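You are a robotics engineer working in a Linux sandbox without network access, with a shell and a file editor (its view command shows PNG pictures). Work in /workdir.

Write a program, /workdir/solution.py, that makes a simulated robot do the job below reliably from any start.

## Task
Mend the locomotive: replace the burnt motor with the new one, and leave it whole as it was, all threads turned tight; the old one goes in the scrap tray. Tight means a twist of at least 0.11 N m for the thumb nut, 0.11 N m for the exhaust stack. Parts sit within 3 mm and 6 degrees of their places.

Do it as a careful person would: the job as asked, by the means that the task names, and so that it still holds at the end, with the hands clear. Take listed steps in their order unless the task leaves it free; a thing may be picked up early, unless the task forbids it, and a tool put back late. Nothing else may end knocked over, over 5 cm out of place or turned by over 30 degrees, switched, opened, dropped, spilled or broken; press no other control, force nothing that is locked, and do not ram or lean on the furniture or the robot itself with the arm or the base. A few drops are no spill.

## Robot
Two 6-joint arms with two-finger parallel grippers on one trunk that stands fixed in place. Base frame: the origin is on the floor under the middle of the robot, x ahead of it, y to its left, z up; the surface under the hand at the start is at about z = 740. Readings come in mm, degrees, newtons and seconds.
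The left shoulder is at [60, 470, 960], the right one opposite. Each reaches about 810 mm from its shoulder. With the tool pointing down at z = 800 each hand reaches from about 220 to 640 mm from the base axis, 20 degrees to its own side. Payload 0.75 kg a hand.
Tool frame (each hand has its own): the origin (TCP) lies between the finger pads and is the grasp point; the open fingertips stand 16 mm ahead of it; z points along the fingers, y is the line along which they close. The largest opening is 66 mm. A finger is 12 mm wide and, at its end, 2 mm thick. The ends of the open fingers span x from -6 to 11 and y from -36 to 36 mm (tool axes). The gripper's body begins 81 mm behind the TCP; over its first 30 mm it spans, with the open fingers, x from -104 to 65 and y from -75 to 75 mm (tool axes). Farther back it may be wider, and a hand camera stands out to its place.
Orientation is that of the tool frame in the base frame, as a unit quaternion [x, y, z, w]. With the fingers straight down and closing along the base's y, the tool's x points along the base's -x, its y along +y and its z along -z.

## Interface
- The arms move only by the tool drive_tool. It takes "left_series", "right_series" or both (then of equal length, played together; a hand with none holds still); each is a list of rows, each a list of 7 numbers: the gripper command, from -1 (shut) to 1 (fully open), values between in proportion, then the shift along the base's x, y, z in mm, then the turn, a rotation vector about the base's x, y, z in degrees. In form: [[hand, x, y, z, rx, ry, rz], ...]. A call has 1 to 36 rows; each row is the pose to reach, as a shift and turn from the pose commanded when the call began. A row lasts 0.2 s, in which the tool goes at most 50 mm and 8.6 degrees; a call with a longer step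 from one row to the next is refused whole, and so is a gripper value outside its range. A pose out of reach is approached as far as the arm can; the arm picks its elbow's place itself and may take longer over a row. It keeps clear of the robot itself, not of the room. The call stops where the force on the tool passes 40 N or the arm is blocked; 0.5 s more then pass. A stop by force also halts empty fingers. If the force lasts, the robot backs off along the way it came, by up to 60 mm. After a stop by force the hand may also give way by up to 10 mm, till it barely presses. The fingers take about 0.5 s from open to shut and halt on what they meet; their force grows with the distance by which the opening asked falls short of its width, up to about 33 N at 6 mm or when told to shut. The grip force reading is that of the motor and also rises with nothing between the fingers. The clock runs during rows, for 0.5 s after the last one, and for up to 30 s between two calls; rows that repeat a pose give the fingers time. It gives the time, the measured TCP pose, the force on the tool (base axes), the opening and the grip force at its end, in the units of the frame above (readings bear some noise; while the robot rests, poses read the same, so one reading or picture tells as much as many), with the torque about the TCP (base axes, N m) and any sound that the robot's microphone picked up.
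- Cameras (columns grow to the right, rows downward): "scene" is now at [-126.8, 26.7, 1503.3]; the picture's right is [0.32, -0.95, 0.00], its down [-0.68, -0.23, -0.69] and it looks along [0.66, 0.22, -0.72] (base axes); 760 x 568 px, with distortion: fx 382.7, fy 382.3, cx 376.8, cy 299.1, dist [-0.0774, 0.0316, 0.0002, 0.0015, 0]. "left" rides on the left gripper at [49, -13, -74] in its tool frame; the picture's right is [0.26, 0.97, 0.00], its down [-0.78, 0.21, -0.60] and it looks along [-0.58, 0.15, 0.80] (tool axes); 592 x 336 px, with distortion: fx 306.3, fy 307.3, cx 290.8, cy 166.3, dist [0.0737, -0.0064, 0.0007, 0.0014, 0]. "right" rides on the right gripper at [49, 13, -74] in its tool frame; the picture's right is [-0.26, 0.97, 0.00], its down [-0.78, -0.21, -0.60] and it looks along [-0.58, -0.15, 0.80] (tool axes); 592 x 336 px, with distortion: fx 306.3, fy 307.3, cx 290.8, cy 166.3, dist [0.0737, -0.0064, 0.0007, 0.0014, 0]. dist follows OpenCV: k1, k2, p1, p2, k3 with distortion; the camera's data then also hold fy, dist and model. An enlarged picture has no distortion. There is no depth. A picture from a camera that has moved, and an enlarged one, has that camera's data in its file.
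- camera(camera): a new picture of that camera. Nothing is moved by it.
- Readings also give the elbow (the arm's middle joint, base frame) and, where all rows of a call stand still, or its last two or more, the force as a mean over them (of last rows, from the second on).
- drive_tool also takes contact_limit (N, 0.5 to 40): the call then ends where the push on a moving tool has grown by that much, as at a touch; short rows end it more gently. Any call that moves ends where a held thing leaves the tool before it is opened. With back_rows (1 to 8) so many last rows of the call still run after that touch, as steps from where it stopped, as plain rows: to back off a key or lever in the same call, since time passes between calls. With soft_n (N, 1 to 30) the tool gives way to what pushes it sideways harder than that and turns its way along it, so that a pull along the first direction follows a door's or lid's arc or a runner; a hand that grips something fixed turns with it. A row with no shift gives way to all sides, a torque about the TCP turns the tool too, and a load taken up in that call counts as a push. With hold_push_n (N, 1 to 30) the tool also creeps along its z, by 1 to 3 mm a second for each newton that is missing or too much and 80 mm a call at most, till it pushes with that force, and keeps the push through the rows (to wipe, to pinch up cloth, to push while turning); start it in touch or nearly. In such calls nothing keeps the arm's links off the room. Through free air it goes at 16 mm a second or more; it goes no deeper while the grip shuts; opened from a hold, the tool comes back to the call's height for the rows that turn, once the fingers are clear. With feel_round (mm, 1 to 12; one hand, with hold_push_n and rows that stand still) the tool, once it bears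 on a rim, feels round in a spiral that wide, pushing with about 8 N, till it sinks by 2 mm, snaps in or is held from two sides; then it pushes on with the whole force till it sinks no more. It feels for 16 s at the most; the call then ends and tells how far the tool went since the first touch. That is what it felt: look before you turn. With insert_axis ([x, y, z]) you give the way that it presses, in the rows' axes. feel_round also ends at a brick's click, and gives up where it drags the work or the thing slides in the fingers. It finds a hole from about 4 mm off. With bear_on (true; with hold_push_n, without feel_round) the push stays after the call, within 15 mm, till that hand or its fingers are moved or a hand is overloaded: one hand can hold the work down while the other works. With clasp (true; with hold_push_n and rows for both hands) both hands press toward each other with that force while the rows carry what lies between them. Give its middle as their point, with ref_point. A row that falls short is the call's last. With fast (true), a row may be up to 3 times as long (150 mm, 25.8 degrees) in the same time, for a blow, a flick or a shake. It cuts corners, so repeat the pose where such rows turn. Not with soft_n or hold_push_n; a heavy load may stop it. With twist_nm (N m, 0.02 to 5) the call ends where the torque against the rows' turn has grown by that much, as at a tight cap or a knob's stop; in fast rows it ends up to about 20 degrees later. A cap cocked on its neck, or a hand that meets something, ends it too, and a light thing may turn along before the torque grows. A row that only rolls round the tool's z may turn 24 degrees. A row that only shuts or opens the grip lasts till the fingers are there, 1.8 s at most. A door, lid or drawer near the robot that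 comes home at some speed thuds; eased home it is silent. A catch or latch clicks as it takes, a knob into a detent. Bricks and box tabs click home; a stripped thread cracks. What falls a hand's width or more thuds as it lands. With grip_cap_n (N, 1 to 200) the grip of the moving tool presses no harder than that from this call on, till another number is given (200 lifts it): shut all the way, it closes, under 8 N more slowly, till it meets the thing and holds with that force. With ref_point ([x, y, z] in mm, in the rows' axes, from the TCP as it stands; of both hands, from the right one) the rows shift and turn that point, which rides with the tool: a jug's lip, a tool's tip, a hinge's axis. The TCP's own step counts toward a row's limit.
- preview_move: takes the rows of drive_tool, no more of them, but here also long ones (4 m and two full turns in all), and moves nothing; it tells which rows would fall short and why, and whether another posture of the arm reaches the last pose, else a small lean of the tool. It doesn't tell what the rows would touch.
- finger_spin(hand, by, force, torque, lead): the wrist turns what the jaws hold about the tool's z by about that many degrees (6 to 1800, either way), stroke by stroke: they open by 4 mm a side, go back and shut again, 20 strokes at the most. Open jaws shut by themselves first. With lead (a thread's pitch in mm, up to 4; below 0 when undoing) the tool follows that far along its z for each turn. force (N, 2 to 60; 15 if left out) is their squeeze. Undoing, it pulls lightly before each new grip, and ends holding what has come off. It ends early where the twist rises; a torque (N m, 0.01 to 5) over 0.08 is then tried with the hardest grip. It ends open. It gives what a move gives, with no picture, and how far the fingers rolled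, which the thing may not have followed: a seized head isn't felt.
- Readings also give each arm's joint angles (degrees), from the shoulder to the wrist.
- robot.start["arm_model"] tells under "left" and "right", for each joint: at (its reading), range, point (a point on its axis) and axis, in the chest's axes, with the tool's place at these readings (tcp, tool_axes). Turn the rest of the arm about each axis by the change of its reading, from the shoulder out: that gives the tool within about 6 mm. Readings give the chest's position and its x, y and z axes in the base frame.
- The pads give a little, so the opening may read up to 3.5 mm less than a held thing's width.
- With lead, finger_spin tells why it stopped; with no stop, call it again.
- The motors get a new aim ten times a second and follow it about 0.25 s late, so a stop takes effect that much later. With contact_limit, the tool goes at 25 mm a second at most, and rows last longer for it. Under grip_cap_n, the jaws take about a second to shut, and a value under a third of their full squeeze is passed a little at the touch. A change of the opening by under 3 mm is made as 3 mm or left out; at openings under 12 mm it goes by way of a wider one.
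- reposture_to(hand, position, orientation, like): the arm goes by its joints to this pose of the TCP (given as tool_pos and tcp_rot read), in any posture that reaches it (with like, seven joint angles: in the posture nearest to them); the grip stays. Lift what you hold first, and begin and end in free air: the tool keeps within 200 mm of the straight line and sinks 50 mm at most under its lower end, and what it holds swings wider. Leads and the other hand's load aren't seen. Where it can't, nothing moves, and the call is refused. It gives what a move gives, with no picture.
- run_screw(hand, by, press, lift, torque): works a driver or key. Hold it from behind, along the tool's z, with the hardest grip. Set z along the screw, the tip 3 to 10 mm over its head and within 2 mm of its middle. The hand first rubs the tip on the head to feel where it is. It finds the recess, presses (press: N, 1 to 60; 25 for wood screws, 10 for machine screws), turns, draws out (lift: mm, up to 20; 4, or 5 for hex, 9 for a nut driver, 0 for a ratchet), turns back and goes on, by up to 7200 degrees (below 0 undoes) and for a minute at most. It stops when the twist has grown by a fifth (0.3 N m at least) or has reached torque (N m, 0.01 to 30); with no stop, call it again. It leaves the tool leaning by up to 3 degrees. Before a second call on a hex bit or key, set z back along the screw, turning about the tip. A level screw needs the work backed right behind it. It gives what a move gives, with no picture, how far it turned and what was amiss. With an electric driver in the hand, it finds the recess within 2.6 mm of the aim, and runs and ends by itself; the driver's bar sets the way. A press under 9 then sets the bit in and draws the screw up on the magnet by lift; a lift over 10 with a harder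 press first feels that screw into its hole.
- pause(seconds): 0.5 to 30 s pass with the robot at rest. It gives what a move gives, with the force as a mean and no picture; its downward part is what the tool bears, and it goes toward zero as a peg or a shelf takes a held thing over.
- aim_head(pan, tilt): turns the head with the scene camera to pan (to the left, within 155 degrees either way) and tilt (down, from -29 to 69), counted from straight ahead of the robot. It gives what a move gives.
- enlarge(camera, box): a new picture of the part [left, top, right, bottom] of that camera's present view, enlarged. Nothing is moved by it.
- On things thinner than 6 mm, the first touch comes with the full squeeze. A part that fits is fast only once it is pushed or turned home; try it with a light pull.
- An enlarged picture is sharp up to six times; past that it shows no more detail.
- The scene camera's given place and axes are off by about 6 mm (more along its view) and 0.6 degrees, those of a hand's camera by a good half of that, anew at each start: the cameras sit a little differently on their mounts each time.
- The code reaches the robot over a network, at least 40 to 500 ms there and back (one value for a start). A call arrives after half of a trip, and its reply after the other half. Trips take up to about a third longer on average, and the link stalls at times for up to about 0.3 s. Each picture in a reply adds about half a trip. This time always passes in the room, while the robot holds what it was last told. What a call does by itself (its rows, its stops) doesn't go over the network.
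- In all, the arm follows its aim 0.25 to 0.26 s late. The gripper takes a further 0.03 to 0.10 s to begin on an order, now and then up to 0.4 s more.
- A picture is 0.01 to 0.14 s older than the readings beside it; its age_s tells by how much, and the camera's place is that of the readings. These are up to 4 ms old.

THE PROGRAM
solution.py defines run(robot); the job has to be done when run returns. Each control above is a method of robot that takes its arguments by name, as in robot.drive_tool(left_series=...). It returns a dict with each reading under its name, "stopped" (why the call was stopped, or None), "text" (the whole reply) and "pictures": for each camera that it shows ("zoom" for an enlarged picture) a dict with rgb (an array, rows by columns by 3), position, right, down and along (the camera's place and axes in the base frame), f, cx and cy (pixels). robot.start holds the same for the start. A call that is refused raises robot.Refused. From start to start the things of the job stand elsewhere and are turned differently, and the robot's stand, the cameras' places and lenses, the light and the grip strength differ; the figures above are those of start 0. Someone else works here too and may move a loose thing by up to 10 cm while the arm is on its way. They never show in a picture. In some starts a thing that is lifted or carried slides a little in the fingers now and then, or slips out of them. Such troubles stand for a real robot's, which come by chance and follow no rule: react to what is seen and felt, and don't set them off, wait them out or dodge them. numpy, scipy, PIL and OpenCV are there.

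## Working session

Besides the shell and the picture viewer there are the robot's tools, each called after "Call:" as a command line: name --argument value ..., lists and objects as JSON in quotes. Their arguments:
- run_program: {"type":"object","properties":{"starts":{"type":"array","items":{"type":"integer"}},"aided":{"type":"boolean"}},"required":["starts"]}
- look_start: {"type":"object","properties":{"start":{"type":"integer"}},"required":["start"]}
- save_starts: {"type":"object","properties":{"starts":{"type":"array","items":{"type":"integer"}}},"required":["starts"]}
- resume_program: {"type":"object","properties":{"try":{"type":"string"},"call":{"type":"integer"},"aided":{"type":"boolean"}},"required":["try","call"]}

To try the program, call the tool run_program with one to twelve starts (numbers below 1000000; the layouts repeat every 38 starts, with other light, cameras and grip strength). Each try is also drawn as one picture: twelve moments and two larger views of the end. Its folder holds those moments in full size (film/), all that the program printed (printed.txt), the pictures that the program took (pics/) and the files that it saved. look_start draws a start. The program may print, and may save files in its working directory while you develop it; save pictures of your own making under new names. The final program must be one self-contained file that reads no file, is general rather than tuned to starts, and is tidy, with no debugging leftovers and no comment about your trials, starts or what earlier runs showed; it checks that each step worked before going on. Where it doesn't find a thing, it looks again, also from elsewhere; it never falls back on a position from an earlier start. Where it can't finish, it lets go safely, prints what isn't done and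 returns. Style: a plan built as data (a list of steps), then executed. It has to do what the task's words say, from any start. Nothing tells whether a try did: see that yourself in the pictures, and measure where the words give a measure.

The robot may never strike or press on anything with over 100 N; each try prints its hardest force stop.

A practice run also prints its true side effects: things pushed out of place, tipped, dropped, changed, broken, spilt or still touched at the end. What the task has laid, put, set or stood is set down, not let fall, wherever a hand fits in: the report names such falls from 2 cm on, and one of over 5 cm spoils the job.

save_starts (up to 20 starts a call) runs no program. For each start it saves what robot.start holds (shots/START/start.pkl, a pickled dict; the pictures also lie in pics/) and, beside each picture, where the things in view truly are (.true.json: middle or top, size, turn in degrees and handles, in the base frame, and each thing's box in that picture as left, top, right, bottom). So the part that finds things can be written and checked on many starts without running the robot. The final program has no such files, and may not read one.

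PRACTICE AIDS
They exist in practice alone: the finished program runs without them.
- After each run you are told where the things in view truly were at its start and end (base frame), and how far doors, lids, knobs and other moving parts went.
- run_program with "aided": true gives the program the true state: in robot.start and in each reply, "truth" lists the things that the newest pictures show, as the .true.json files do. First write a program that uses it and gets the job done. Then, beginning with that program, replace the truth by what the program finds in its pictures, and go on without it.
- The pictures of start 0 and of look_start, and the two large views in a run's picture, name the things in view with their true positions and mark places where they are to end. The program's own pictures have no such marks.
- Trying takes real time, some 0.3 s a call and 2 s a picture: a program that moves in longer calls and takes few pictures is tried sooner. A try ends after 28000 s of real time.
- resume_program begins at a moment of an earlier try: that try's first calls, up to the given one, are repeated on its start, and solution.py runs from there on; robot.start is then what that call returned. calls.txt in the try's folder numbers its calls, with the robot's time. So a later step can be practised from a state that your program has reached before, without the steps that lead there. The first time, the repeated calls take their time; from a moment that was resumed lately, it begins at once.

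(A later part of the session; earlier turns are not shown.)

```bash
cd /workdir; cat dev/parts.py; cat dev/vis.py
```

```text
from vis import *
from dataclasses import dataclass


# ---------------------------------------------------------------- the things
# Work frame: the origin lies on the floor under the middle of the chassis, y points to the cab's end, z up.
# A loose part has its own frame, with the origin in the middle of its foot.

TABLE_TOP, BOARD_TOP, DECK_TOP, TRAY_FLOOR = 740.0, 752.0, 794.0, 4.0
OVER_BOARD = BOARD_TOP + 22         # a foot that is higher does not rest on the board
BOARD_X, BOARD_Y = (-190.0, 120.0), (-380.0, 380.0)
GREY, WOOD, BEECH, SLEEPER = (135, 132, 130), (170, 130, 90), (175, 135, 85), (70, 52, 45)
BRASS, DULL_BRASS, STEEL, LEAD = (215, 170, 60), (130, 95, 26), (160, 155, 150), (150, 150, 165)
BLACK, SLATE, RED, GREEN, WHITE = (45, 43, 45), (85, 84, 90), (160, 50, 45), (55, 105, 60), (200, 192, 188)
TOP_COLOURS = [WOOD, SLATE, LEAD, GREEN]        # of the tops that a part may come to lie on, the board's aside
TOP_LEVELS = [BOARD_TOP, TABLE_TOP, DECK_TOP, 803.3, 834.0, 856.0]


def around(half, middle=0.0):
    return middle - half, middle + half


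def board_solids():
    solids = [(box(around(1000), around(1000), (700, TABLE_TOP)), WOOD), (box(BOARD_X, BOARD_Y, (TABLE_TOP, BOARD_TOP)), GREY),
              (box(around(20.1, 25), around(20.1, 190.4), (BOARD_TOP, 770)), BEECH), (drum(4.7, (769, 770.05), (25, 190.4), 12), SLEEPER)]
    solids += [(box(around(35.9), around(5.1, 29.1 * k), (BOARD_TOP, 755.2)), SLEEPER) for k in range(-4, 5)]
    for s in (-1, 1):
        solids += [(box(around(2, 17.5 * s), around(125.3), (755.2, 760)), BRASS),
                   (box(around(39.6), around(1.4, 109.5 * s), (BOARD_TOP, 771)), BEECH)]
        solids += [(box(around(8, 37.9 * t), around(8.9, 72.8 * s), (BOARD_TOP, 779.2)), BEECH) for t in (-1, 1)]
    return solids


def chassis_solids():
    solids = [(box(around(42.25), around(104.2), (792, DECK_TOP)), SLATE), (box(around(38.9), around(104.2), (782.3, 792)), BLACK),
              (box(around(27), around(104.2), (766, 782.3)), BLACK),
              (np.vstack([box(around(36.7), around(22.6, 72.2), [DECK_TOP]), box(around(34.3), around(20.2, 72.2), [803.3])]), WOOD),
              (drum(5.4, (793, 794.05), (0, -14), 14), (15, 15, 15)),
              (drum(2.8, (DECK_TOP, 852.7), (0, -86.1), 12), DULL_BRASS), (drum(2, (852.7, 866.5), (0, -86.1), 10), STEEL)]
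    for s in (-1, 1):
        solids += [(box(around(41.7), (104.2 * s, 107.4 * s), (766.8, DECK_TOP)), RED),
                   (box(around(11.8), (107.4 * s, 114.2 * s), (781.5, 790.7)), BLACK),
                   (box(around(38.8), around(6.3, 35.5 * s), (778.9, 788)), BRASS),
                   (box(around(8), around(1.4, 68 * s - 28.3), (DECK_TOP, 798.3)), BLACK),
                   (drum(4, (DECK_TOP, 824), (0, 32 * s - 14), 12), DULL_BRASS), (drum(2, (824, 844), (0, 32 * s - 14), 10), STEEL)]
        solids += [(box(around(1.4, 22 * s), around(8, y), (DECK_TOP, 798.3)), BLACK) for y in (22.1, -82.3)]
    inner, outer = (drum(radius, (DECK_TOP, 800.3), (0, -14), 16).reshape(2, 16, 3) for radius in (12.3, 15.45))
    return solids + [(np.vstack([ring[:, [k - 1, k]].reshape(-1, 3) for ring in (inner, outer)]), (225, 218, 205)) for k in range(16)]


def cab_solids():
    arch = [(41.3 * t, 104.2 - 8.1 * t * t) for t in np.linspace(-1, 1, 11)] + [(-41.3, 94.1), (41.3, 94.1)]
    solids = [(box(around(39.2), around(25.05), (0, 95)), GREEN), (np.array([(x, y, z) for y in around(27.15) for x, z in arch]), WHITE),
              (box(around(27.9), (-35.9, -25.05), (62.2, 65.1)), GREEN), (box(around(39.6), around(10.1), (29.5, 42.7)), (200, 110, 70)),
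              (box(around(39.5), around(18.3), (57.6, 87.3)), BRASS), (box(around(39.7), around(16.45), (59.45, 85.45)), BLACK)]
    for s in (-1, 1):
        solids += [(box(around(12.3, 18.1 * s), around(25.35), (69.5, 89.4)), BRASS),
                   (box(around(10.45, 18.1 * s), around(25.55), (71.35, 87.55)), BLACK)]
    return solids


def bonnet_solids():
    solids = [(box(around(26.1), around(72.1), (0, 62)), GREEN), (box(around(20.1), (-72.9, -72.1), (7.8, 54.4)), (110, 80, 35)),
              (drum(3.2, (61, 62.05), (0, -58), 12), (15, 20, 15))]
    return solids + [(box(around(27.1), around(1.25, y), (19.6, 26.6)), BRASS) for y in (28.3, -15.9, -60.1)]


def motor_solids(can, cap):
    return [(drum(12.05, (15, 40.3)), can), (drum(12.05, (40.3, 45)), cap), (drum(3.8, (0, 15), sides=12), DULL_BRASS)]


def tray_solids():
    corners = [drum(radius, [z], (x, y), 12) for radius, z in ((4.5, 0), (6.3, 2.5), (7, 22)) for x in (-38, 38) for y in (-48, 48)]
    return [(np.vstack(corners), (150, 50, 45))]


def finger_solids(s):
    tip = [(9.4, -0.1, 16.2), (9.4, 1.6, 16.2), (-0.5, -0.1, 15.7), (-0.5, 1.6, 15.7),
           (15.2, 4.55, -30), (18.6, 21.9, -30), (-16.8, 4.4, -30), (-16.8, 21.9, -30)]
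    root = [(15.2, 4, -30.1), (19, 23, -30.1), (-17, 4, -30.1), (-17, 23, -30.1), (-32, 7.5, -70), (-32, 45, -70), (26, 5, -70), (26, 45, -70)]
    knuckle = drum(12, (4, 46), (15, -46), 12)[:, [0, 2, 1]]
    return [(np.array(corners) * (1, s, 1), colour) for corners, colour in ((tip, (35, 32, 30)), (root, None), (knuckle, None))]


BOARD, CHASSIS = Shape(board_solids()), Shape(chassis_solids())
FINGERS = {s: Shape(finger_solids(s)) for s in (-1, 1)}
BACKDROP = Shape([(box(around(900), around(900), (400, 410)), (400, 400, 400))])
ROUND = tuple(range(0, 360, 30))


@dataclass
class Part:
    shape: Shape
    colour: tuple               # a colour that tells it from the board ...
    mark: tuple                 # ... and the middle of what has it
    likeness: tuple = (0,)      # turns about its upright axis that leave it alike
    place: tuple = None         # its foot on the chassis
    hold: float = 0.0           # the height at which the pads take it ...
    spins: tuple = (0,)         # ... with the tool turned by one of these
    width: float = 0.0          # between the pads
    opening: float = 0.0        # of the fingers that come and go
    entry: float = 0.0          # how far over its place it meets its guides ...
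    key: tuple = (0, 0, 0)      # ... with this point
    lift: float = 0.0           # how far over its place it is clear of the rest
    thread: float = 0.0         # degrees for which its thread surely holds
    berth: tuple = (0, 0, 0)    # how far aside it comes down, till it is near its guides

    @property
    def bounds(self):
        return np.array([self.shape.corners.min(0), self.shape.corners.max(0)])


def nut(y):
    shape = Shape([(drum(10, (4, 12)), (150, 115, 40)), (drum(5.5, (0, 4), sides=14), DULL_BRASS), (drum(2.3, (11, 12.05), sides=12), (70, 45, 12))])
    return Part(shape, (190, 145, 40), (0, 0, 9), ROUND, (0, y, 834), 11, (0,), 20, 34, 12, lift=32, thread=2130)


def motor(can, cap, colour, mark):
    return Part(Shape(motor_solids(can, cap)), colour, mark, ROUND, (0, -14, 779), 33, (0,), 24, 40, 15, lift=45)


PARTS = {
    "cab": Part(Shape(cab_solids()), GREEN, (0, 0, 45), (0,), (0, 72.3, DECK_TOP), 82, (0, 180), 52, 66, 10, lift=78, berth=(0, 5, 0)),
    "stack": Part(Shape([(drum(7.9, (0, 30)), (30, 30, 30)), (drum(9.55, (30, 33)), (150, 115, 40)), (drum(6.8, (32, 33.1)), BLACK)]),
                  (45, 42, 38), (0, 0, 17), ROUND, (0, -86.1, 856), 13, (0,), 16, 42, 12, lift=32, thread=1650),
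    "bonnet": Part(Shape(bonnet_solids()), GREEN, (0, 0, 40), (0,), (0, -28.1, DECK_TOP), 42, (90, -90), 52, 66, 14, (0, -15, 25), 90),
    "rear nut": nut(18),
    "front nut": nut(-46),
    "ballast": Part(Shape([(box(around(14.9), around(42), (0, 10)), LEAD)] + [(drum(3.1, (9, 10.05), (0, y), 12), BLACK) for y in (-32, 32)]),
                    (120, 120, 138), (0, 0, 8), (0,), (0, -14, 824), 9, (90, -90), 30, 46, 22, lift=42),
    "burnt motor": motor((75, 50, 32), (75, 70, 72), (65, 50, 42), (0, 0, 32)),
    "new motor": motor((165, 160, 158), (200, 70, 60), (190, 62, 55), (0, 0, 43)),
    "tray": Part(Shape(tray_solids()), (150, 50, 45), (0, 0, 14), (0, 180)),
}

# Boxes (low corner, high corner) that the gripper keeps out of: the board and what is fixed on it, and what may stand round it.
FIXED_BOXES = np.array([[(-1000, -1000, 700), (1000, 1000, BOARD_TOP)], [(5, 170, 740), (45, 211, 770)],
                        [(-46, -126, 740), (46, 126, DECK_TOP)], [(-37, 49, 740), (37, 95, 804)],
                        [(-4, 14, 740), (4, 22, 846)], [(-4, -50, 740), (4, -42, 846)], [(-3, -89, 740), (3, -83, 868)],
                        [(185, -1000, 740), (1000, 1000, 1010)], [(-1000, 490, 740), (1000, 1000, 880)],
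                        [(-1000, -1000, 740), (1000, -490, 880)]], float)
TRUNK = np.array([(-1000, -1000, 740), (200, 1000, 842)], float)         # in the base frame
import math
import cv2
import numpy as np
from scipy.spatial import ConvexHull
from scipy.spatial.transform import Rotation


# ---------------------------------------------------------------- poses

def rot(vector):
    """Rotation matrix of a rotation vector in degrees."""
    return cv2.Rodrigues(np.radians(np.asarray(vector, float)))[0]


def rotvec(matrix):
    return np.degrees(Rotation.from_matrix(matrix[:3, :3]).as_rotvec())


def pose(position=(0, 0, 0), rotation=None):
    T = np.eye(4)
    T[:3, 3] = position
    if rotation is not None:
        T[:3, :3] = rotation
    return T


def inv(T):
    return pose(-T[:3, :3].T @ T[:3, 3], T[:3, :3].T)


def apply(T, points):
    return np.asarray(points, float) @ T[:3, :3].T + T[:3, 3]


def twist(x, pivot):
    """The motion that turns by x[3:] about the pivot and shifts by x[:3]."""
    R = rot(x[3:])
    return pose(pivot - R @ pivot + x[:3], R)


def offset(A, B):
    """Shift and turn that lead from pose A to pose B."""
    return np.r_[B[:3, 3] - A[:3, 3], rotvec(B[:3, :3] @ A[:3, :3].T)]


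# ---------------------------------------------------------------- shapes

def box(x, y, z):
    return np.array([(a, b, c) for a in x for b in y for c in z], float)


def drum(radius, z, at=(0, 0), sides=28):
    angles = np.arange(sides) * 2 * math.pi / sides
    radius = radius * (1 + 3.3 / sides ** 2)
    return np.array([(at[0] + radius * math.cos(a), at[1] + radius * math.sin(a), h) for h in z for a in angles])


class Shape:
    """A rigid thing made of convex solids, each given as (corners, colour). A solid without a colour only hides."""

    def __init__(self, solids):
        self.solids, corners, edges, normals = [], [], [], []
        count = 0
        for points, colour in solids:
            hull = ConvexHull(points)
            planes = hull.equations
            middle = points.mean(0)
            unique = planes[np.unique(planes.round(4) + 0.0, axis=0, return_index=True)[1]]
            self.solids.append((unique, middle, np.linalg.norm(points - middle, axis=1).max(), colour))
            for a, face in enumerate(hull.simplices):
                for k, b in enumerate(hull.neighbors[a]):
                    if colour is not None and a < b and planes[a, :3] @ planes[b, :3] < 0.99999:
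                        edges.append(np.delete(face, k) + count)
                        normals.append((planes[a, :3], planes[b, :3]))
            corners.append(points)
            count += len(points)
        self.corners = np.vstack(corners)
        self.edges = np.array(edges, int).reshape(-1, 2)
        self.normals = np.array(normals).reshape(-1, 2, 3)
        self.sharp = (self.normals[:, 0] * self.normals[:, 1]).sum(1) < 0.85


def cast(bodies, eye, rays):
    """Distance, shaded colour (NaN where unknown) and body index of what each unit ray meets first."""
    depth = np.full(len(rays), np.inf)
    colours = np.full((len(rays), 3), np.nan)
    owner = np.full(len(rays), -1)
    for index, (shape, T) in enumerate(bodies):
        origin, local = apply(inv(T), eye), rays @ T[:3, :3]
        for planes, middle, radius, colour in shape.solids:
            reach = middle - origin
            span = reach @ reach - radius ** 2
            near = np.flatnonzero(local @ reach > (math.sqrt(span) if span > 0 else -np.inf))
            if not len(near):
                continue
            slope = local[near] @ planes[:, :3].T
            slope[np.abs(slope) < 1e-9] = 1e-9
            t = -(planes[:, :3] @ origin + planes[:, 3]) / slope
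            entries = np.where(slope < 0, t, -np.inf)
            entry = entries.max(1)
            hit = (entry < np.where(slope > 0, t, np.inf).min(1)) & (entry > 0) & (entry < depth[near])
            near = near[hit]
            depth[near], owner[near] = entry[hit], index
            if colour is None:
                colours[near] = np.nan
            else:
                upward = planes[entries[hit].argmax(1), :3] @ T[2, :3]
                colours[near] = np.outer(0.65 + 0.35 * upward, colour)
    return depth, colours, owner


# ---------------------------------------------------------------- pictures

TONES = np.array([[1 / 3, 1 / 3, 1 / 3], [1.6, -1.6, 0], [0.8, 0.8, -1.6]], np.float32)


def tones(rgb):
    """Log brightness and two colour ratios: their steps at an edge do not depend on the light's strength or cast."""
    return np.log(np.asarray(rgb, np.float32) + 20) @ TONES.T


class View:
    """A picture with its lens and the camera's pose (x right, y down, z along the view)."""

    def __init__(self, picture):
        self.rgb = np.asarray(picture["rgb"])
        self.height, self.width = self.rgb.shape[:2]
        self.f = picture["f"]
        self.K = np.array([[self.f, 0, picture["cx"]], [0, picture.get("fy", self.f), picture["cy"]], [0, 0, 1.0]])
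        self.dist = np.array(picture.get("dist", np.zeros(5)), float)
        axes = np.array([picture["right"], picture["down"], picture["along"]], float).T
        self.pose = pose(picture["position"], Rotation.from_matrix(axes).as_matrix())
        self.smooth = cv2.GaussianBlur(self.rgb.astype(np.float32), (0, 0), 0.6)
        self.tones = tones(self.smooth)

    def project(self, points):
        local = apply(inv(self.pose), points)
        xy = local[..., :2] / np.maximum(local[..., 2:], 1e-6)
        x, y = np.clip(xy[..., 0], -1.8, 1.8), np.clip(xy[..., 1], -1.8, 1.8)
        k1, k2, p1, p2, k3 = self.dist
        r2 = x * x + y * y
        gain = 1 + r2 * (k1 + r2 * (k2 + r2 * k3))
        bent = np.stack([x * gain + 2 * p1 * x * y + p2 * (r2 + 2 * x * x),
                         y * gain + 2 * p2 * x * y + p1 * (r2 + 2 * y * y)], -1)
        return bent * self.K.diagonal()[:2] + self.K[:2, 2]

    def rays(self, pixels):
        xy = cv2.undistortPoints(np.asarray(pixels, float).reshape(-1, 1, 2), self.K, self.dist)[:, 0]
        rays = np.c_[xy, np.ones(len(xy))] @ self.pose[:3, :3].T
        return rays / np.linalg.norm(rays, axis=1, keepdims=True)

    def on_level(self, pixels, z):
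        """Where the rays of these pixels meet the level plane at height z."""
        eye, rays = self.pose[:3, 3], self.rays(pixels)
        return eye + rays * ((z - eye[2]) / rays[:, 2:])

    def inside(self, pixels, margin=0):
        return ((pixels >= margin) & (pixels <= np.array([self.width, self.height]) - 1 - margin)).all(-1)


def sample(image, pixels):
    pixels = pixels.astype(np.float32)
    return cv2.remap(image, pixels[..., 0], pixels[..., 1], cv2.INTER_LINEAR, borderMode=cv2.BORDER_REPLICATE)


# ---------------------------------------------------------------- fitting shapes to pictures

def outline(view, bodies, wanted, spacing=4.0):
    """Points on the visible edges of the wanted bodies, with their normals in the picture and the tone step to expect."""
    eye = view.pose[:3, 3]
    found = []
    for index in wanted:
        shape, T = bodies[index]
        ends = shape.corners[shape.edges]
        facing = np.einsum("ekc,ec->ek", shape.normals, apply(inv(T), eye) - ends[:, 0]) > 0
        shown = np.flatnonzero((facing[:, 0] != facing[:, 1]) | (facing.all(1) & shape.sharp))
        if not len(shown):
            continue
        ends = apply(T, ends[shown])
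        along = ends[:, 1] - ends[:, 0]
        length = np.linalg.norm(along, axis=1)
        closest = ends[:, 0] + along * np.clip(((eye - ends[:, 0]) * along).sum(1) / length ** 2, 0, 1)[:, None]
        steps = np.r_[0, np.cumsum(length * view.f / np.linalg.norm(closest - eye, axis=1) / spacing)]
        marks = np.arange(0.5, steps[-1])
        edge = np.searchsorted(steps, marks) - 1
        share = (marks - steps[edge]) / np.diff(steps)[edge]
        found.append(np.c_[ends[edge, 0] + along[edge] * share[:, None], along[edge] / length[edge, None],
                           np.full(len(edge), index), shown[edge], share])
    found = np.vstack(found) if found else np.zeros((0, 9))
    found = found[((found[:, :3] - eye) @ view.pose[:3, 2] > 15) & view.inside(view.project(found[:, :3]), 3)]
    if not len(found):
        return found[:, :3], found[:, :2], found[:, :3], found[:, 6:]
    points = found[:, :3]
    pixels = view.project(points)
    tangent = view.project(points + 0.2 * found[:, 3:6]) - pixels
    normal = tangent[:, ::-1] * (1, -1) / (np.linalg.norm(tangent, axis=1, keepdims=True) + 1e-9)
    distance = np.linalg.norm(points - eye, axis=1)
    depth, colours, _ = cast(bodies, eye, np.vstack([(points - eye) / distance[:, None],
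                                                     view.rays(pixels - 1.5 * normal), view.rays(pixels + 1.5 * normal)]))
    depth, colours = depth.reshape(3, -1), colours.reshape(3, -1, 3)
    step = tones(colours[2]) - tones(colours[1])
    keep = (depth[0] > distance - 0.15) & (np.linalg.norm(np.nan_to_num(step), axis=1) > 0.15)
    return points[keep], normal[keep], step[keep], found[keep, 6:]


def search_edges(view, pixels, normal, step, reach):
    """For each point: how far along its normal the picture shows the expected step, and how well it does (0 to 1)."""
    shifts = np.arange(-reach - 2, reach + 2.1, 0.5)
    line = pixels[:, None] + normal[:, None] * shifts[:, None]
    profile = sample(view.tones, line)
    change = profile[:, 4:] - profile[:, :-4]
    size = np.linalg.norm(step, axis=1, keepdims=True)
    agreement = np.einsum("nsc,nc->ns", change, step / size)
    quality = np.tanh(np.maximum(agreement, 0) / (0.08 + 0.25 * size)) * np.clip(agreement / (np.linalg.norm(change, axis=2) + 1e-6), 0, 1)
    peak = (agreement[:, 2:-2] >= agreement[:, 1:-3]) & (agreement[:, 2:-2] >= agreement[:, 3:-1])
    rating = quality[:, 2:-2] * peak * np.exp(-0.5 * (shifts[4:-4] / (0.8 * reach)) ** 2)
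    best = rating.argmax(1) + 2
    rows = np.arange(len(best))[:, None]
    plain = sample(view.smooth, line)
    slope = (plain[:, 3:-1] - plain[:, 1:-3])[rows, best[:, None] + np.arange(-2, 3)]
    weight = np.maximum(np.einsum("nsc,nc->ns", slope, slope[:, 2]), 0)
    weight = (weight - 0.8 * weight.min(1, keepdims=True)) + 1e-6
    fine = weight @ np.arange(-1, 1.1, 0.5) / weight.sum(1)
    return shifts[best + 2] + 1.2 * fine, quality[rows[:, 0], best] * (rating.max(1) > 0.1)


def jacobian(view, points, normal, pivot):
    base = view.project(points)
    return np.stack([((view.project(apply(twist(0.02 * unit, pivot), points)) - base) * normal).sum(1) / 0.02
                     for unit in np.eye(6)], 1)


def coarse_guesses(view, points, normal, step, reach, turns, count):
    """The best few shifts and turns of the outline in the picture, as displacements of its points."""
    blur = max(1.2, reach / 14)
    stride = max(1, round(blur * 0.8))
    soft = cv2.GaussianBlur(view.tones, (0, 0), blur)
    gy, gx = np.gradient(soft * 2.5 * blur, axis=(0, 1))
    pad = int(reach) + 2
    field = np.pad(np.concatenate([gx, gy], 2), ((pad, pad), (pad, pad), (0, 0)))
    grid = np.arange(-(int(reach) // stride), int(reach) // stride + 1) * stride
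    pick = np.unique(np.linspace(0, len(points) - 1, 260).astype(int))
    size = np.linalg.norm(step[pick], axis=1)
    probe = (normal[pick, :, None] * (step[pick] / size[:, None])[:, None]).reshape(-1, 6).astype(np.float32)
    pixels = view.project(points)
    middle = pixels.mean(0)
    guesses = []
    for turn in turns:
        turned = middle + (pixels - middle) @ rot((0, 0, turn))[:2, :2].T
        at = np.clip(turned[pick].round().astype(int), 0, (view.width - 1, view.height - 1)) + pad
        patches = field[at[:, 1, None, None] + grid[:, None], at[:, 0, None, None] + grid]
        response = np.einsum("nyxc,nc->nyx", patches, probe) / (0.08 + 0.4 * size[:, None, None])
        score = np.tanh(response).clip(-0.3).mean(0).astype(np.float32)
        for y, x in np.argwhere(score == cv2.dilate(score, np.ones((5, 5)))):
            guesses.append((score[y, x], turned + (grid[x], grid[y]) - pixels))
    guesses.sort(key=lambda guess: -guess[0])
    chosen = []
    for _, shift in guesses[:60]:
        if all(np.abs(shift - other).max() > 3 * blur for other in chosen):
            chosen.append(shift)
    return chosen[:count]


class Fit:
    """The motion that lays some bodies on their edges in a picture; `score` is the share of the outline that was found."""

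    def __init__(self, x, pivot, score=0.0, count=0, info=None):
        self.x, self.pivot, self.motion, self.score, self.count = x, pivot, twist(x, pivot), score, count
        self.info = np.zeros((6, 6)) if info is None else info

    def doubt(self, view):
        """The covariance of a small thing's shift and turn: its distance from the camera is the least sure."""
        ray = 0.015 * np.r_[self.pivot - view.pose[:3, 3], 0, 0, 0]
        return np.linalg.inv(self.info + 0.05 * np.eye(6)) + 0.04 * np.eye(6) + np.outer(ray, ray)


def refine(view, bodies, moving, pivot, sigma, x, reaches):
    """Gauss-Newton on the edge distances, from the motion x, with a prior of the given spread around no motion."""
    prior = np.diag(1 / np.square(sigma))
    for reach in reaches:
        motion = twist(x, pivot)
        moved = [(shape, motion @ T if i in moving else T) for i, (shape, T) in enumerate(bodies)]
        points, normal, step, _ = outline(view, moved, moving)
        if len(points) < 8:
            return Fit(x, pivot)
        for _ in range(2):
            pixels = view.project(points)
            gap, quality = search_edges(view, pixels, normal, step, reach)
            J = jacobian(view, points, normal, pivot + x[:3])
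            dx = np.zeros(6)
            for scale in (reach, reach / 2, reach / 4, reach / 4):
                weight = quality / (1 + ((gap - J @ dx) / scale) ** 2) ** 2
                info = (J.T * weight) @ J / (1.0 + 0.4 * reach) ** 2
                dx = np.linalg.solve(info + prior, (J.T * weight) @ gap / (1.0 + 0.4 * reach) ** 2 - prior @ x)
            points = apply(twist(dx, pivot + x[:3]), points)
            x = np.r_[x[:3] + dx[:3], rotvec(rot(dx[3:]) @ rot(x[3:]))]
    support = quality * np.exp(-0.5 * ((gap - J @ dx) / 0.8) ** 2)
    return Fit(x, pivot, support.mean(), len(points), info)


def fit(view, bodies, moving, pivot, sigma, reach=0, turns=(0,), tries=3):
    """Move the given bodies together till they match the picture; with a reach (pixels), first search that far."""
    sigma, pivot = np.asarray(sigma, float), np.asarray(pivot, float)
    starts = [np.zeros(6)]
    points, normal, step, _ = outline(view, bodies, moving)
    if reach and len(points) >= 8:
        J = np.vstack([jacobian(view, points, np.tile(axis, (len(points), 1)), pivot) for axis in np.eye(2)])
        starts = [np.linalg.solve(J.T @ J / len(points) + np.diag(4 / sigma ** 2), J.T @ shift.T.ravel() / len(points))
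                  for shift in coarse_guesses(view, points, normal, step, reach, turns, tries)]
    fits = [refine(view, bodies, moving, pivot, sigma, x, (8, 4) if reach > 15 else (4,)) for x in starts]
    best = max(fits, key=lambda f: f.score * f.count ** 0.25 * math.exp(-0.004 * np.sum((f.x / sigma) ** 2)))
    return refine(view, bodies, moving, pivot, sigma, best.x, (3, 2))
```

```bash
cd /workdir; cat dev/world.py
```

```text
from arm import *
from parts import *


# ---------------------------------------------------------------- what is where

PLANAR = np.array([1, 1, 0.02, 0.01, 0.01, 1])
SEEN, GLIMPSED = 0.45, 0.35         # shares of a thing's outline that a picture has to show


def match(view, things, names, pivot, sigma, **options):
    """Fit the named things, as one rigid group, to the picture."""
    return fit(view, list(things.values()), [k for k, name in enumerate(things) if name in names], pivot, sigma, **options)


def fingers(tool, gap):
    return {s: (shape, tool @ pose((0, s * gap / 2, 0))) for s, shape in FINGERS.items()}


def frame_round(view, point, radius):
    """A box of the picture that holds a ball round the point."""
    size = np.array([view.width, view.height])
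    half = size * np.clip(radius * view.f / np.linalg.norm(point - view.pose[:3, 3]) / view.width, 1 / 12, 0.5)
    middle = np.clip(view.project(point), half, size - half)
    return [round(v) for v in (*(middle - half), *(middle + half))]


def peaks(view, colour, radius, background, allowed, count=4):
    """The patches that look most like this colour would on grey, as (likeness, middle); their radius is in pixels."""
    wanted = tones(colour) - tones(GREY)
    miss = np.linalg.norm((view.tones - background - wanted) * (0.5, 1, 1), axis=2) / np.linalg.norm(wanted * (0.5, 1, 1))
    likeness = cv2.GaussianBlur((np.exp(-2 * miss ** 2) * allowed).astype(np.float32), (0, 0), radius / 2)
    tops = np.argwhere((likeness == cv2.dilate(likeness, np.ones((2 * int(radius) + 1,) * 2))) & (likeness > 0.15))
    return sorted(((likeness[y, x], (x, y)) for y, x in tops), reverse=True)[:count]


def turned(T, part):
    """The poses in which a part looks as it does at T."""
    return [T @ pose(rotation=rot((0, 0, yaw))) for yaw in part.likeness]


def resting_poses(part):
    """How a part can rest with its mark over the origin of a level surface."""
    turns = [rot((0, 0, yaw)) for yaw in range(0, part.likeness[1] if len(part.likeness) > 1 else 360, 30)]
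    if part.likeness == ROUND and part.bounds[1, 2] > 2 * part.width / 1.5:
        turns += [rot((0, 0, yaw)) @ rot((0, 90, 0)) for yaw in ROUND]
    return [pose((*-(R @ part.mark)[:2], -(part.shape.corners @ R[2]).min()), R) for R in turns]


class World:
    """Where the things are, in the work frame, and the ways to see it."""

    def __init__(self, robot, hands):
        self.robot, self.hands = robot, hands
        self.at = {name: pose(part.place) for name, part in PARTS.items() if name not in ("new motor", "tray")}
        self.fitted = set(self.at)      # the parts that sit in their places on the chassis
        self.scrapped = set()           # the parts that lie in the tray
        self.last_seen = {}             # where the parts were whose places are not known
        self.held = None                # (hand, name, the part's pose in the tool frame)
        self.scene = None               # the scene camera's whole view

    def things(self, hand=None, tool=None):
        things = {"board": (BOARD, np.eye(4)), "chassis": (CHASSIS, np.eye(4))}
        things.update({name: (PARTS[name].shape, T) for name, T in self.at.items()})
        if hand:
            tool = hand.pose if tool is None else tool
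            things.update(fingers(tool, hand.gap))
            if self.held:
                things[self.held[1]] = (PARTS[self.held[1]].shape, tool @ self.held[2])
        return things

    @property
    def loco(self):
        return {"chassis", *self.fitted}

    def forget(self, name):
        self.last_seen[name] = self.at.pop(name)
        return self.last_seen[name]

    # ---- with the scene camera

    def close_up(self, point, radius):
        box = frame_round(self.scene, np.asarray(point, float), radius)
        view = View(self.robot.enlarge(camera="scene", box=box)["pictures"]["zoom"])
        view.pose = self.scene.pose
        return view

    def move_frame(self, motion):
        self.scene.pose = inv(motion) @ self.scene.pose
        for hand in self.hands:
            hand.frame = hand.frame @ motion

    def find_loco(self):
        """Find the locomotive, and lay the work frame on it."""
        for pan, tilt in ((0, 52), (25, 48), (-25, 48)):
            self.robot.aim_head(pan=pan, tilt=tilt)
            self.scene = View(self.robot.camera(camera="scene")["pictures"]["scene"])
            pixels = np.stack(np.meshgrid(np.arange(self.scene.width), np.arange(self.scene.height)), -1)
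            below = self.scene.on_level(pixels, 830).reshape(*pixels.shape[:2], 3)
            in_reach = (np.abs(below[..., :2] - (430, 0)) < (230, 400)).all(-1)
            radius = 40 * self.scene.f / 900
            for _, (x, y) in peaks(self.scene, GREEN, radius, np.median(self.scene.tones, axis=(0, 1)), in_reach):
                view = self.close_up(below[y, x], 330)
                for yaw in sorted(ROUND, key=lambda yaw: min(yaw, 360 - yaw)):
                    frame = pose((*below[y, x, :2], 0), rot((0, 0, yaw)))
                    view.pose = inv(frame) @ self.scene.pose
                    found = match(view, self.things(), self.loco | {"board"}, (0, 0, 800), (40, 40, 8, 0.5, 0.5, 12),
                                  reach=70, turns=(-12, -6, 0, 6, 12))
                    if found.score > GLIMPSED - 0.1:
                        self.move_frame(frame @ twist(found.x * (1, 1, 0, 0, 0, 1), np.zeros(3)))
                        found = match(self.close_up((0, 0, 780), 330), self.things(), self.loco | {"board"}, (0, 0, 780),
                                      (6, 6, 6, 0.6, 0.6, 0.6), reach=20)
                        self.scene.pose = inv(found.motion) @ self.scene.pose
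                        return
        raise Trouble("the locomotive is not to be seen")

    def follow_loco(self, view):
        """Keep the work frame on the locomotive, should it have been moved with or on its board."""
        for spread, options in ((4, dict(reach=12)), (50, dict(reach=180, turns=range(-15, 16, 5), tries=6))):
            found = match(view, self.things(), self.loco | {"board"}, (0, 0, 780), spread * PLANAR * (1, 1, 1, 1, 1, 0.25), **options)
            if found.score > GLIMPSED:
                self.move_frame(found.motion)
                view.pose = self.scene.pose
                found = match(view, self.things(), self.loco, (0, 0, 790), 2 * PLANAR, reach=12)
                return self.move_frame(found.motion if found.score > GLIMPSED else np.eye(4))
        raise Trouble("the board is not where it was")

    def survey(self):
        """See where the loose things lie now. One that is found nowhere is taken to be hidden where it was."""
        tiles = {y: self.close_up((-30, y, 760), 220) for y in (0, -230, 230)}
        self.follow_loco(tiles[0])
        for view in tiles.values():
            view.pose = self.scene.pose
        loose, unseen = set(PARTS) - self.fitted - self.scrapped - {self.held and self.held[1]}, {}
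        for name in sorted(loose & set(self.at)):
            view = tiles[min(tiles, key=lambda y: abs(y - self.at[name][1, 3]))]
            score, T = self.confirm(view, name, self.at[name])
            if score < GLIMPSED:
                unseen[name] = self.forget(name)
            else:
                self.at[name] = T
        for name in sorted(loose - set(self.at), reverse=True):
            if not self.search(tiles.values(), name) and name in unseen:
                self.at[name] = unseen[name]

    def confirm(self, view, name, T, spread=6.0):
        """How well a part is seen to rest near T, and its pose there."""
        part = PARTS[name]
        things = {**self.things(), name: (part.shape, T)}
        middle = apply(T, part.mark)
        turns = (0,) if part.likeness == ROUND and abs(T[2, 2]) > 0.9 else (-2 * spread, 0, 2 * spread)
        reach = 2 * spread * view.f / np.linalg.norm(middle - view.pose[:3, 3])
        found = match(view, things, {name}, middle, spread * PLANAR, reach=reach, turns=turns)
        return (found.score if found.count > 15 else 0.0), found.motion @ T

    def search(self, views, name):
        """Look for a loose part in these pictures: on the bare board, in its place, then on other tops. Notes it if it is found.

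        One whose ends look much alike is rather taken to point the way it did.
        """
        best = GLIMPSED
        for guesses in (self.guesses(views, name, [GREY]), self.guesses_in_place(views, name), self.guesses(views, name, TOP_COLOURS)):
            for view, poses in guesses:
                for T in poses:
                    score, T = self.confirm(view, name, T, 8.0)
                    if len(PARTS[name].likeness) == 1 and T[:2, 0] @ self.last_seen[name][:2, 0] < 0:
                        score *= 0.7
                    if score > best and self.is_free(name, T):
                        best, self.at[name] = score, T
                if best > SEEN:
                    return True
        return best > GLIMPSED

    def guesses(self, views, name, colours):
        """For the patches in a part's colour on the tops that have these colours: the picture, and how the part might rest there."""
        part, bodies, patches = PARTS[name], [body for other, body in self.things().items() if other != name], []
        for view in views:
            small = np.stack(np.meshgrid(np.arange(2, view.width, 4), np.arange(2, view.height, 4)), -1)
            shades = cast(bodies, view.pose[:3, 3], view.rays(small))[1].reshape(*small.shape[:2], 3)
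            board, tops = ((np.abs(shades[:, :, None] - among).max(-1) < 1).any(-1) for among in ([GREY], colours))
            if board.sum() > 200:
                background = np.median(view.tones[2::4, 2::4][board], axis=0)
                tops = cv2.resize(tops.astype(np.uint8), (view.width, view.height), interpolation=cv2.INTER_NEAREST)
                radius = 0.4 * np.ptp(part.bounds, axis=0).min() * view.f * -view.pose[2, 2] / (view.pose[2, 3] - BOARD_TOP)
                patches += [(likeness, pixel, view) for likeness, pixel in peaks(view, part.colour, radius, background, tops)]
        for _, pixel, view in sorted(patches, key=lambda patch: -patch[0])[:6]:
            poses = [pose((*view.on_level(pixel, level + apply(T, part.mark)[2])[0, :2], level)) @ T
                     for level in TOP_LEVELS for T in resting_poses(part)]
            yield view, [T for T in poses if self.is_borne(name, T)]

    def guesses_in_place(self, views, name):
        if PARTS[name].place:
            yield from ((view, [pose(PARTS[name].place)]) for view in views if view.inside(view.project(PARTS[name].place), 60))

    def is_borne(self, name, T):
        """Whether there is a top right under a part at T."""
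        bodies = [body for other, body in self.things().items() if other != name]
        depth = cast(bodies, np.r_[apply(T, PARTS[name].mark)[:2], 1000], np.array([[0, 0, -1.0]]))[0][0]
        return abs(1000 - depth - apply(T, PARTS[name].shape.corners)[:, 2].min()) < 1.5

    def is_free(self, name, T):
        """Whether a part at T is not just another one that is known to be there."""
        marks = [apply(at, PARTS[other].mark) for other, at in self.at.items() if other != name]
        return np.linalg.norm(np.subtract(marks, apply(T, PARTS[name].mark)), axis=1).min() > 14

    def off_place(self, name):
        """How far across a part is from its place on the chassis."""
        return np.linalg.norm((self.at[name][:3, 3] - PARTS[name].place)[:2])

    def on_chassis(self, name):
        return self.at[name][2, 3] > OVER_BOARD

    def check_fitted(self, name):
        """Count a part as fitted if it is seen in its place."""
        view = self.close_up((0, 0, 810), 170)
        self.follow_loco(view)
        view.pose = self.scene.pose
        place = min(turned(pose(PARTS[name].place), PARTS[name]), key=lambda T: abs(offset(T, self.at[name])[5]))
        score, seen = self.confirm(view, name, place, 3.0)
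        miss = offset(place, seen)
        if score < GLIMPSED or np.linalg.norm(miss[:2]) > 2.4 or abs(miss[5]) > 3:
            return False
        self.at[name] = place
        self.fitted.add(name)
        return True

    def check_scrapped(self, name):
        """Count a part as scrapped if something dark is seen in the red tray."""
        if "tray" not in self.at:
            return False
        tray = self.at["tray"]
        view = self.close_up(tray[:3, 3], 110)
        inside = np.stack(np.meshgrid(np.arange(-40, 41), np.arange(-50, 51), [22]), -1)[:, :, 0]
        redness = sample(view.tones, view.project(apply(tray, inside)))[..., 1]
        if np.mean(redness < 0.5 * np.median(redness)) > 0.025:
            self.scrapped.add(name)
        return name in self.scrapped

    # ---- with a hand's camera

    def calibrate(self, hand):
        """Find how the camera sits on the hand, from the fingers in its picture."""
        view = hand.view()
        view.pose = hand.stated_mount
        things = {**fingers(np.eye(4), hand.gap), "backdrop": (BACKDROP, np.eye(4))}
        found = match(view, things, set(FINGERS), (0, 0, 0), (3, 3, 3, 0.3, 0.3, 0.3), reach=30)
        if found.score < 0.7:
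            raise Trouble(f"the {hand.name} camera does not show its fingers")
        hand.mount = inv(found.motion) @ hand.stated_mount

    def sight_loco(self, hand, view, things, needed=True):
        """The locomotive's motion against where the hand takes it to be."""
        sigma = 1.5 * np.maximum(np.sqrt(np.diag(hand.pose_doubt())), (1, 1, 1, 0.4, 0.4, 0.4))
        pivot = hand.pose[:3, 3]
        found = match(view, things, self.loco, pivot, sigma, reach=15, tries=2)
        if needed and found.score < SEEN:
            wide = match(view, things, self.loco | {"board"}, pivot, np.maximum(sigma, (6, 6, 6, 2, 2, 2)),
                         reach=45, turns=(-6, -4, -2, 0, 2, 4, 6), tries=5)
            found = max(found, wide, key=lambda f: f.score)
        if needed and found.score < GLIMPSED:
            raise Trouble(f"the {hand.name} camera does not find the locomotive")
        return found

    def take_bearings(self, hand, needed=True):
        """Correct the hand's pose by what its camera sees of the locomotive; a held part may hide it where it is not needed."""
        view = hand.view()
        found = self.sight_loco(hand, view, self.things(hand), needed)
        if found.score > GLIMPSED and found.count > 60:
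            hand.learn(inv(found.motion) @ hand.pose, found.info)
        view.pose = hand.pose @ hand.mount
        return view

    def sight(self, hand, view, name, T, sigma):
        """The fit of a part near T to a picture that may show the hand's fingers, or None."""
        part = PARTS[name]
        middle = apply(T, (0, 0, part.hold))
        reach = 3 * sigma[0] * view.f / np.linalg.norm(middle - view.pose[:3, 3])
        found = match(view, {**self.things(hand), name: (part.shape, T)}, {name}, middle, sigma, reach=reach, turns=(-sigma[5], 0, sigma[5]))
        return found if found.score > GLIMPSED - 0.07 and found.count > 25 else None

    def sight_loose(self, hand, view, name, T):
        """The pose of a loose part that should be near T; if it is not there, its place is forgotten."""
        tilt = 3 if T[2, 3] > BOARD_TOP + 20 else 0.7
        found, farther = (self.sight(hand, view, name, T, (spread, spread, 2.5, tilt, tilt, turn)) for spread, turn in ((4, 4), (14, 10)))
        if not found or (farther and farther.score > found.score + 0.1 and np.linalg.norm((farther.x - found.x)[:2]) > 3):
            self.forget(name)
            raise Trouble(f"the {name} is not where it was")
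        return found.motion @ T

    def sight_held(self, view):
        """See how the held part sits in the fingers; returns the covariance of that."""
        hand, name, grip = self.held
        tilt = 0.7 if PARTS[name].thread else 4
        found = self.sight(hand, view, name, hand.pose @ grip, (2.5, 2.5, 2.5, tilt, tilt, tilt))
        if not found:
            return np.diag([4, 4, 4, 1, 1, 1.0])
        self.held = hand, name, inv(hand.pose) @ found.motion @ hand.pose @ grip
        return found.doubt(view)

    def sight_over_place(self):
        """See where the held part hangs over the locomotive, with the hand's camera and the scene camera."""
        hand = self.held[0]
        doubt = self.sight_held(self.take_bearings(hand, needed=False)) + hand.pose_doubt()
        _, name, grip = self.held
        view = self.close_up((0, 0, 840), 150)
        loco = match(view, self.things(hand), self.loco, (0, 0, 790), 2 * PLANAR, reach=8)
        view.pose = inv(loco.motion) @ view.pose
        found = self.sight(hand, view, name, hand.pose @ grip, (2, 2, 2, 0.7, 0.7, 1.5))
        if found and loco.score > GLIMPSED - 0.07:
            x = doubt @ np.linalg.solve(doubt + found.doubt(view), found.x)
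            self.held = hand, name, inv(hand.pose) @ twist(x, found.pivot) @ hand.pose @ grip

    def height_over_place(self, hand, name, grip):
        """How far a gripped part is seen to be over its place, be the locomotive lifted along or not."""
        view, T = hand.view(), hand.pose @ grip
        found = self.sight(hand, view, name, T, (2, 2, 2, 0.7, 0.7, 0.7))
        things = self.things(hand)
        things["gripped"] = things.pop(name)[0], T
        loco = self.sight_loco(hand, view, things)
        return (inv(loco.motion) @ (found.motion @ T if found else T))[2, 3] - PARTS[name].place[2]
```

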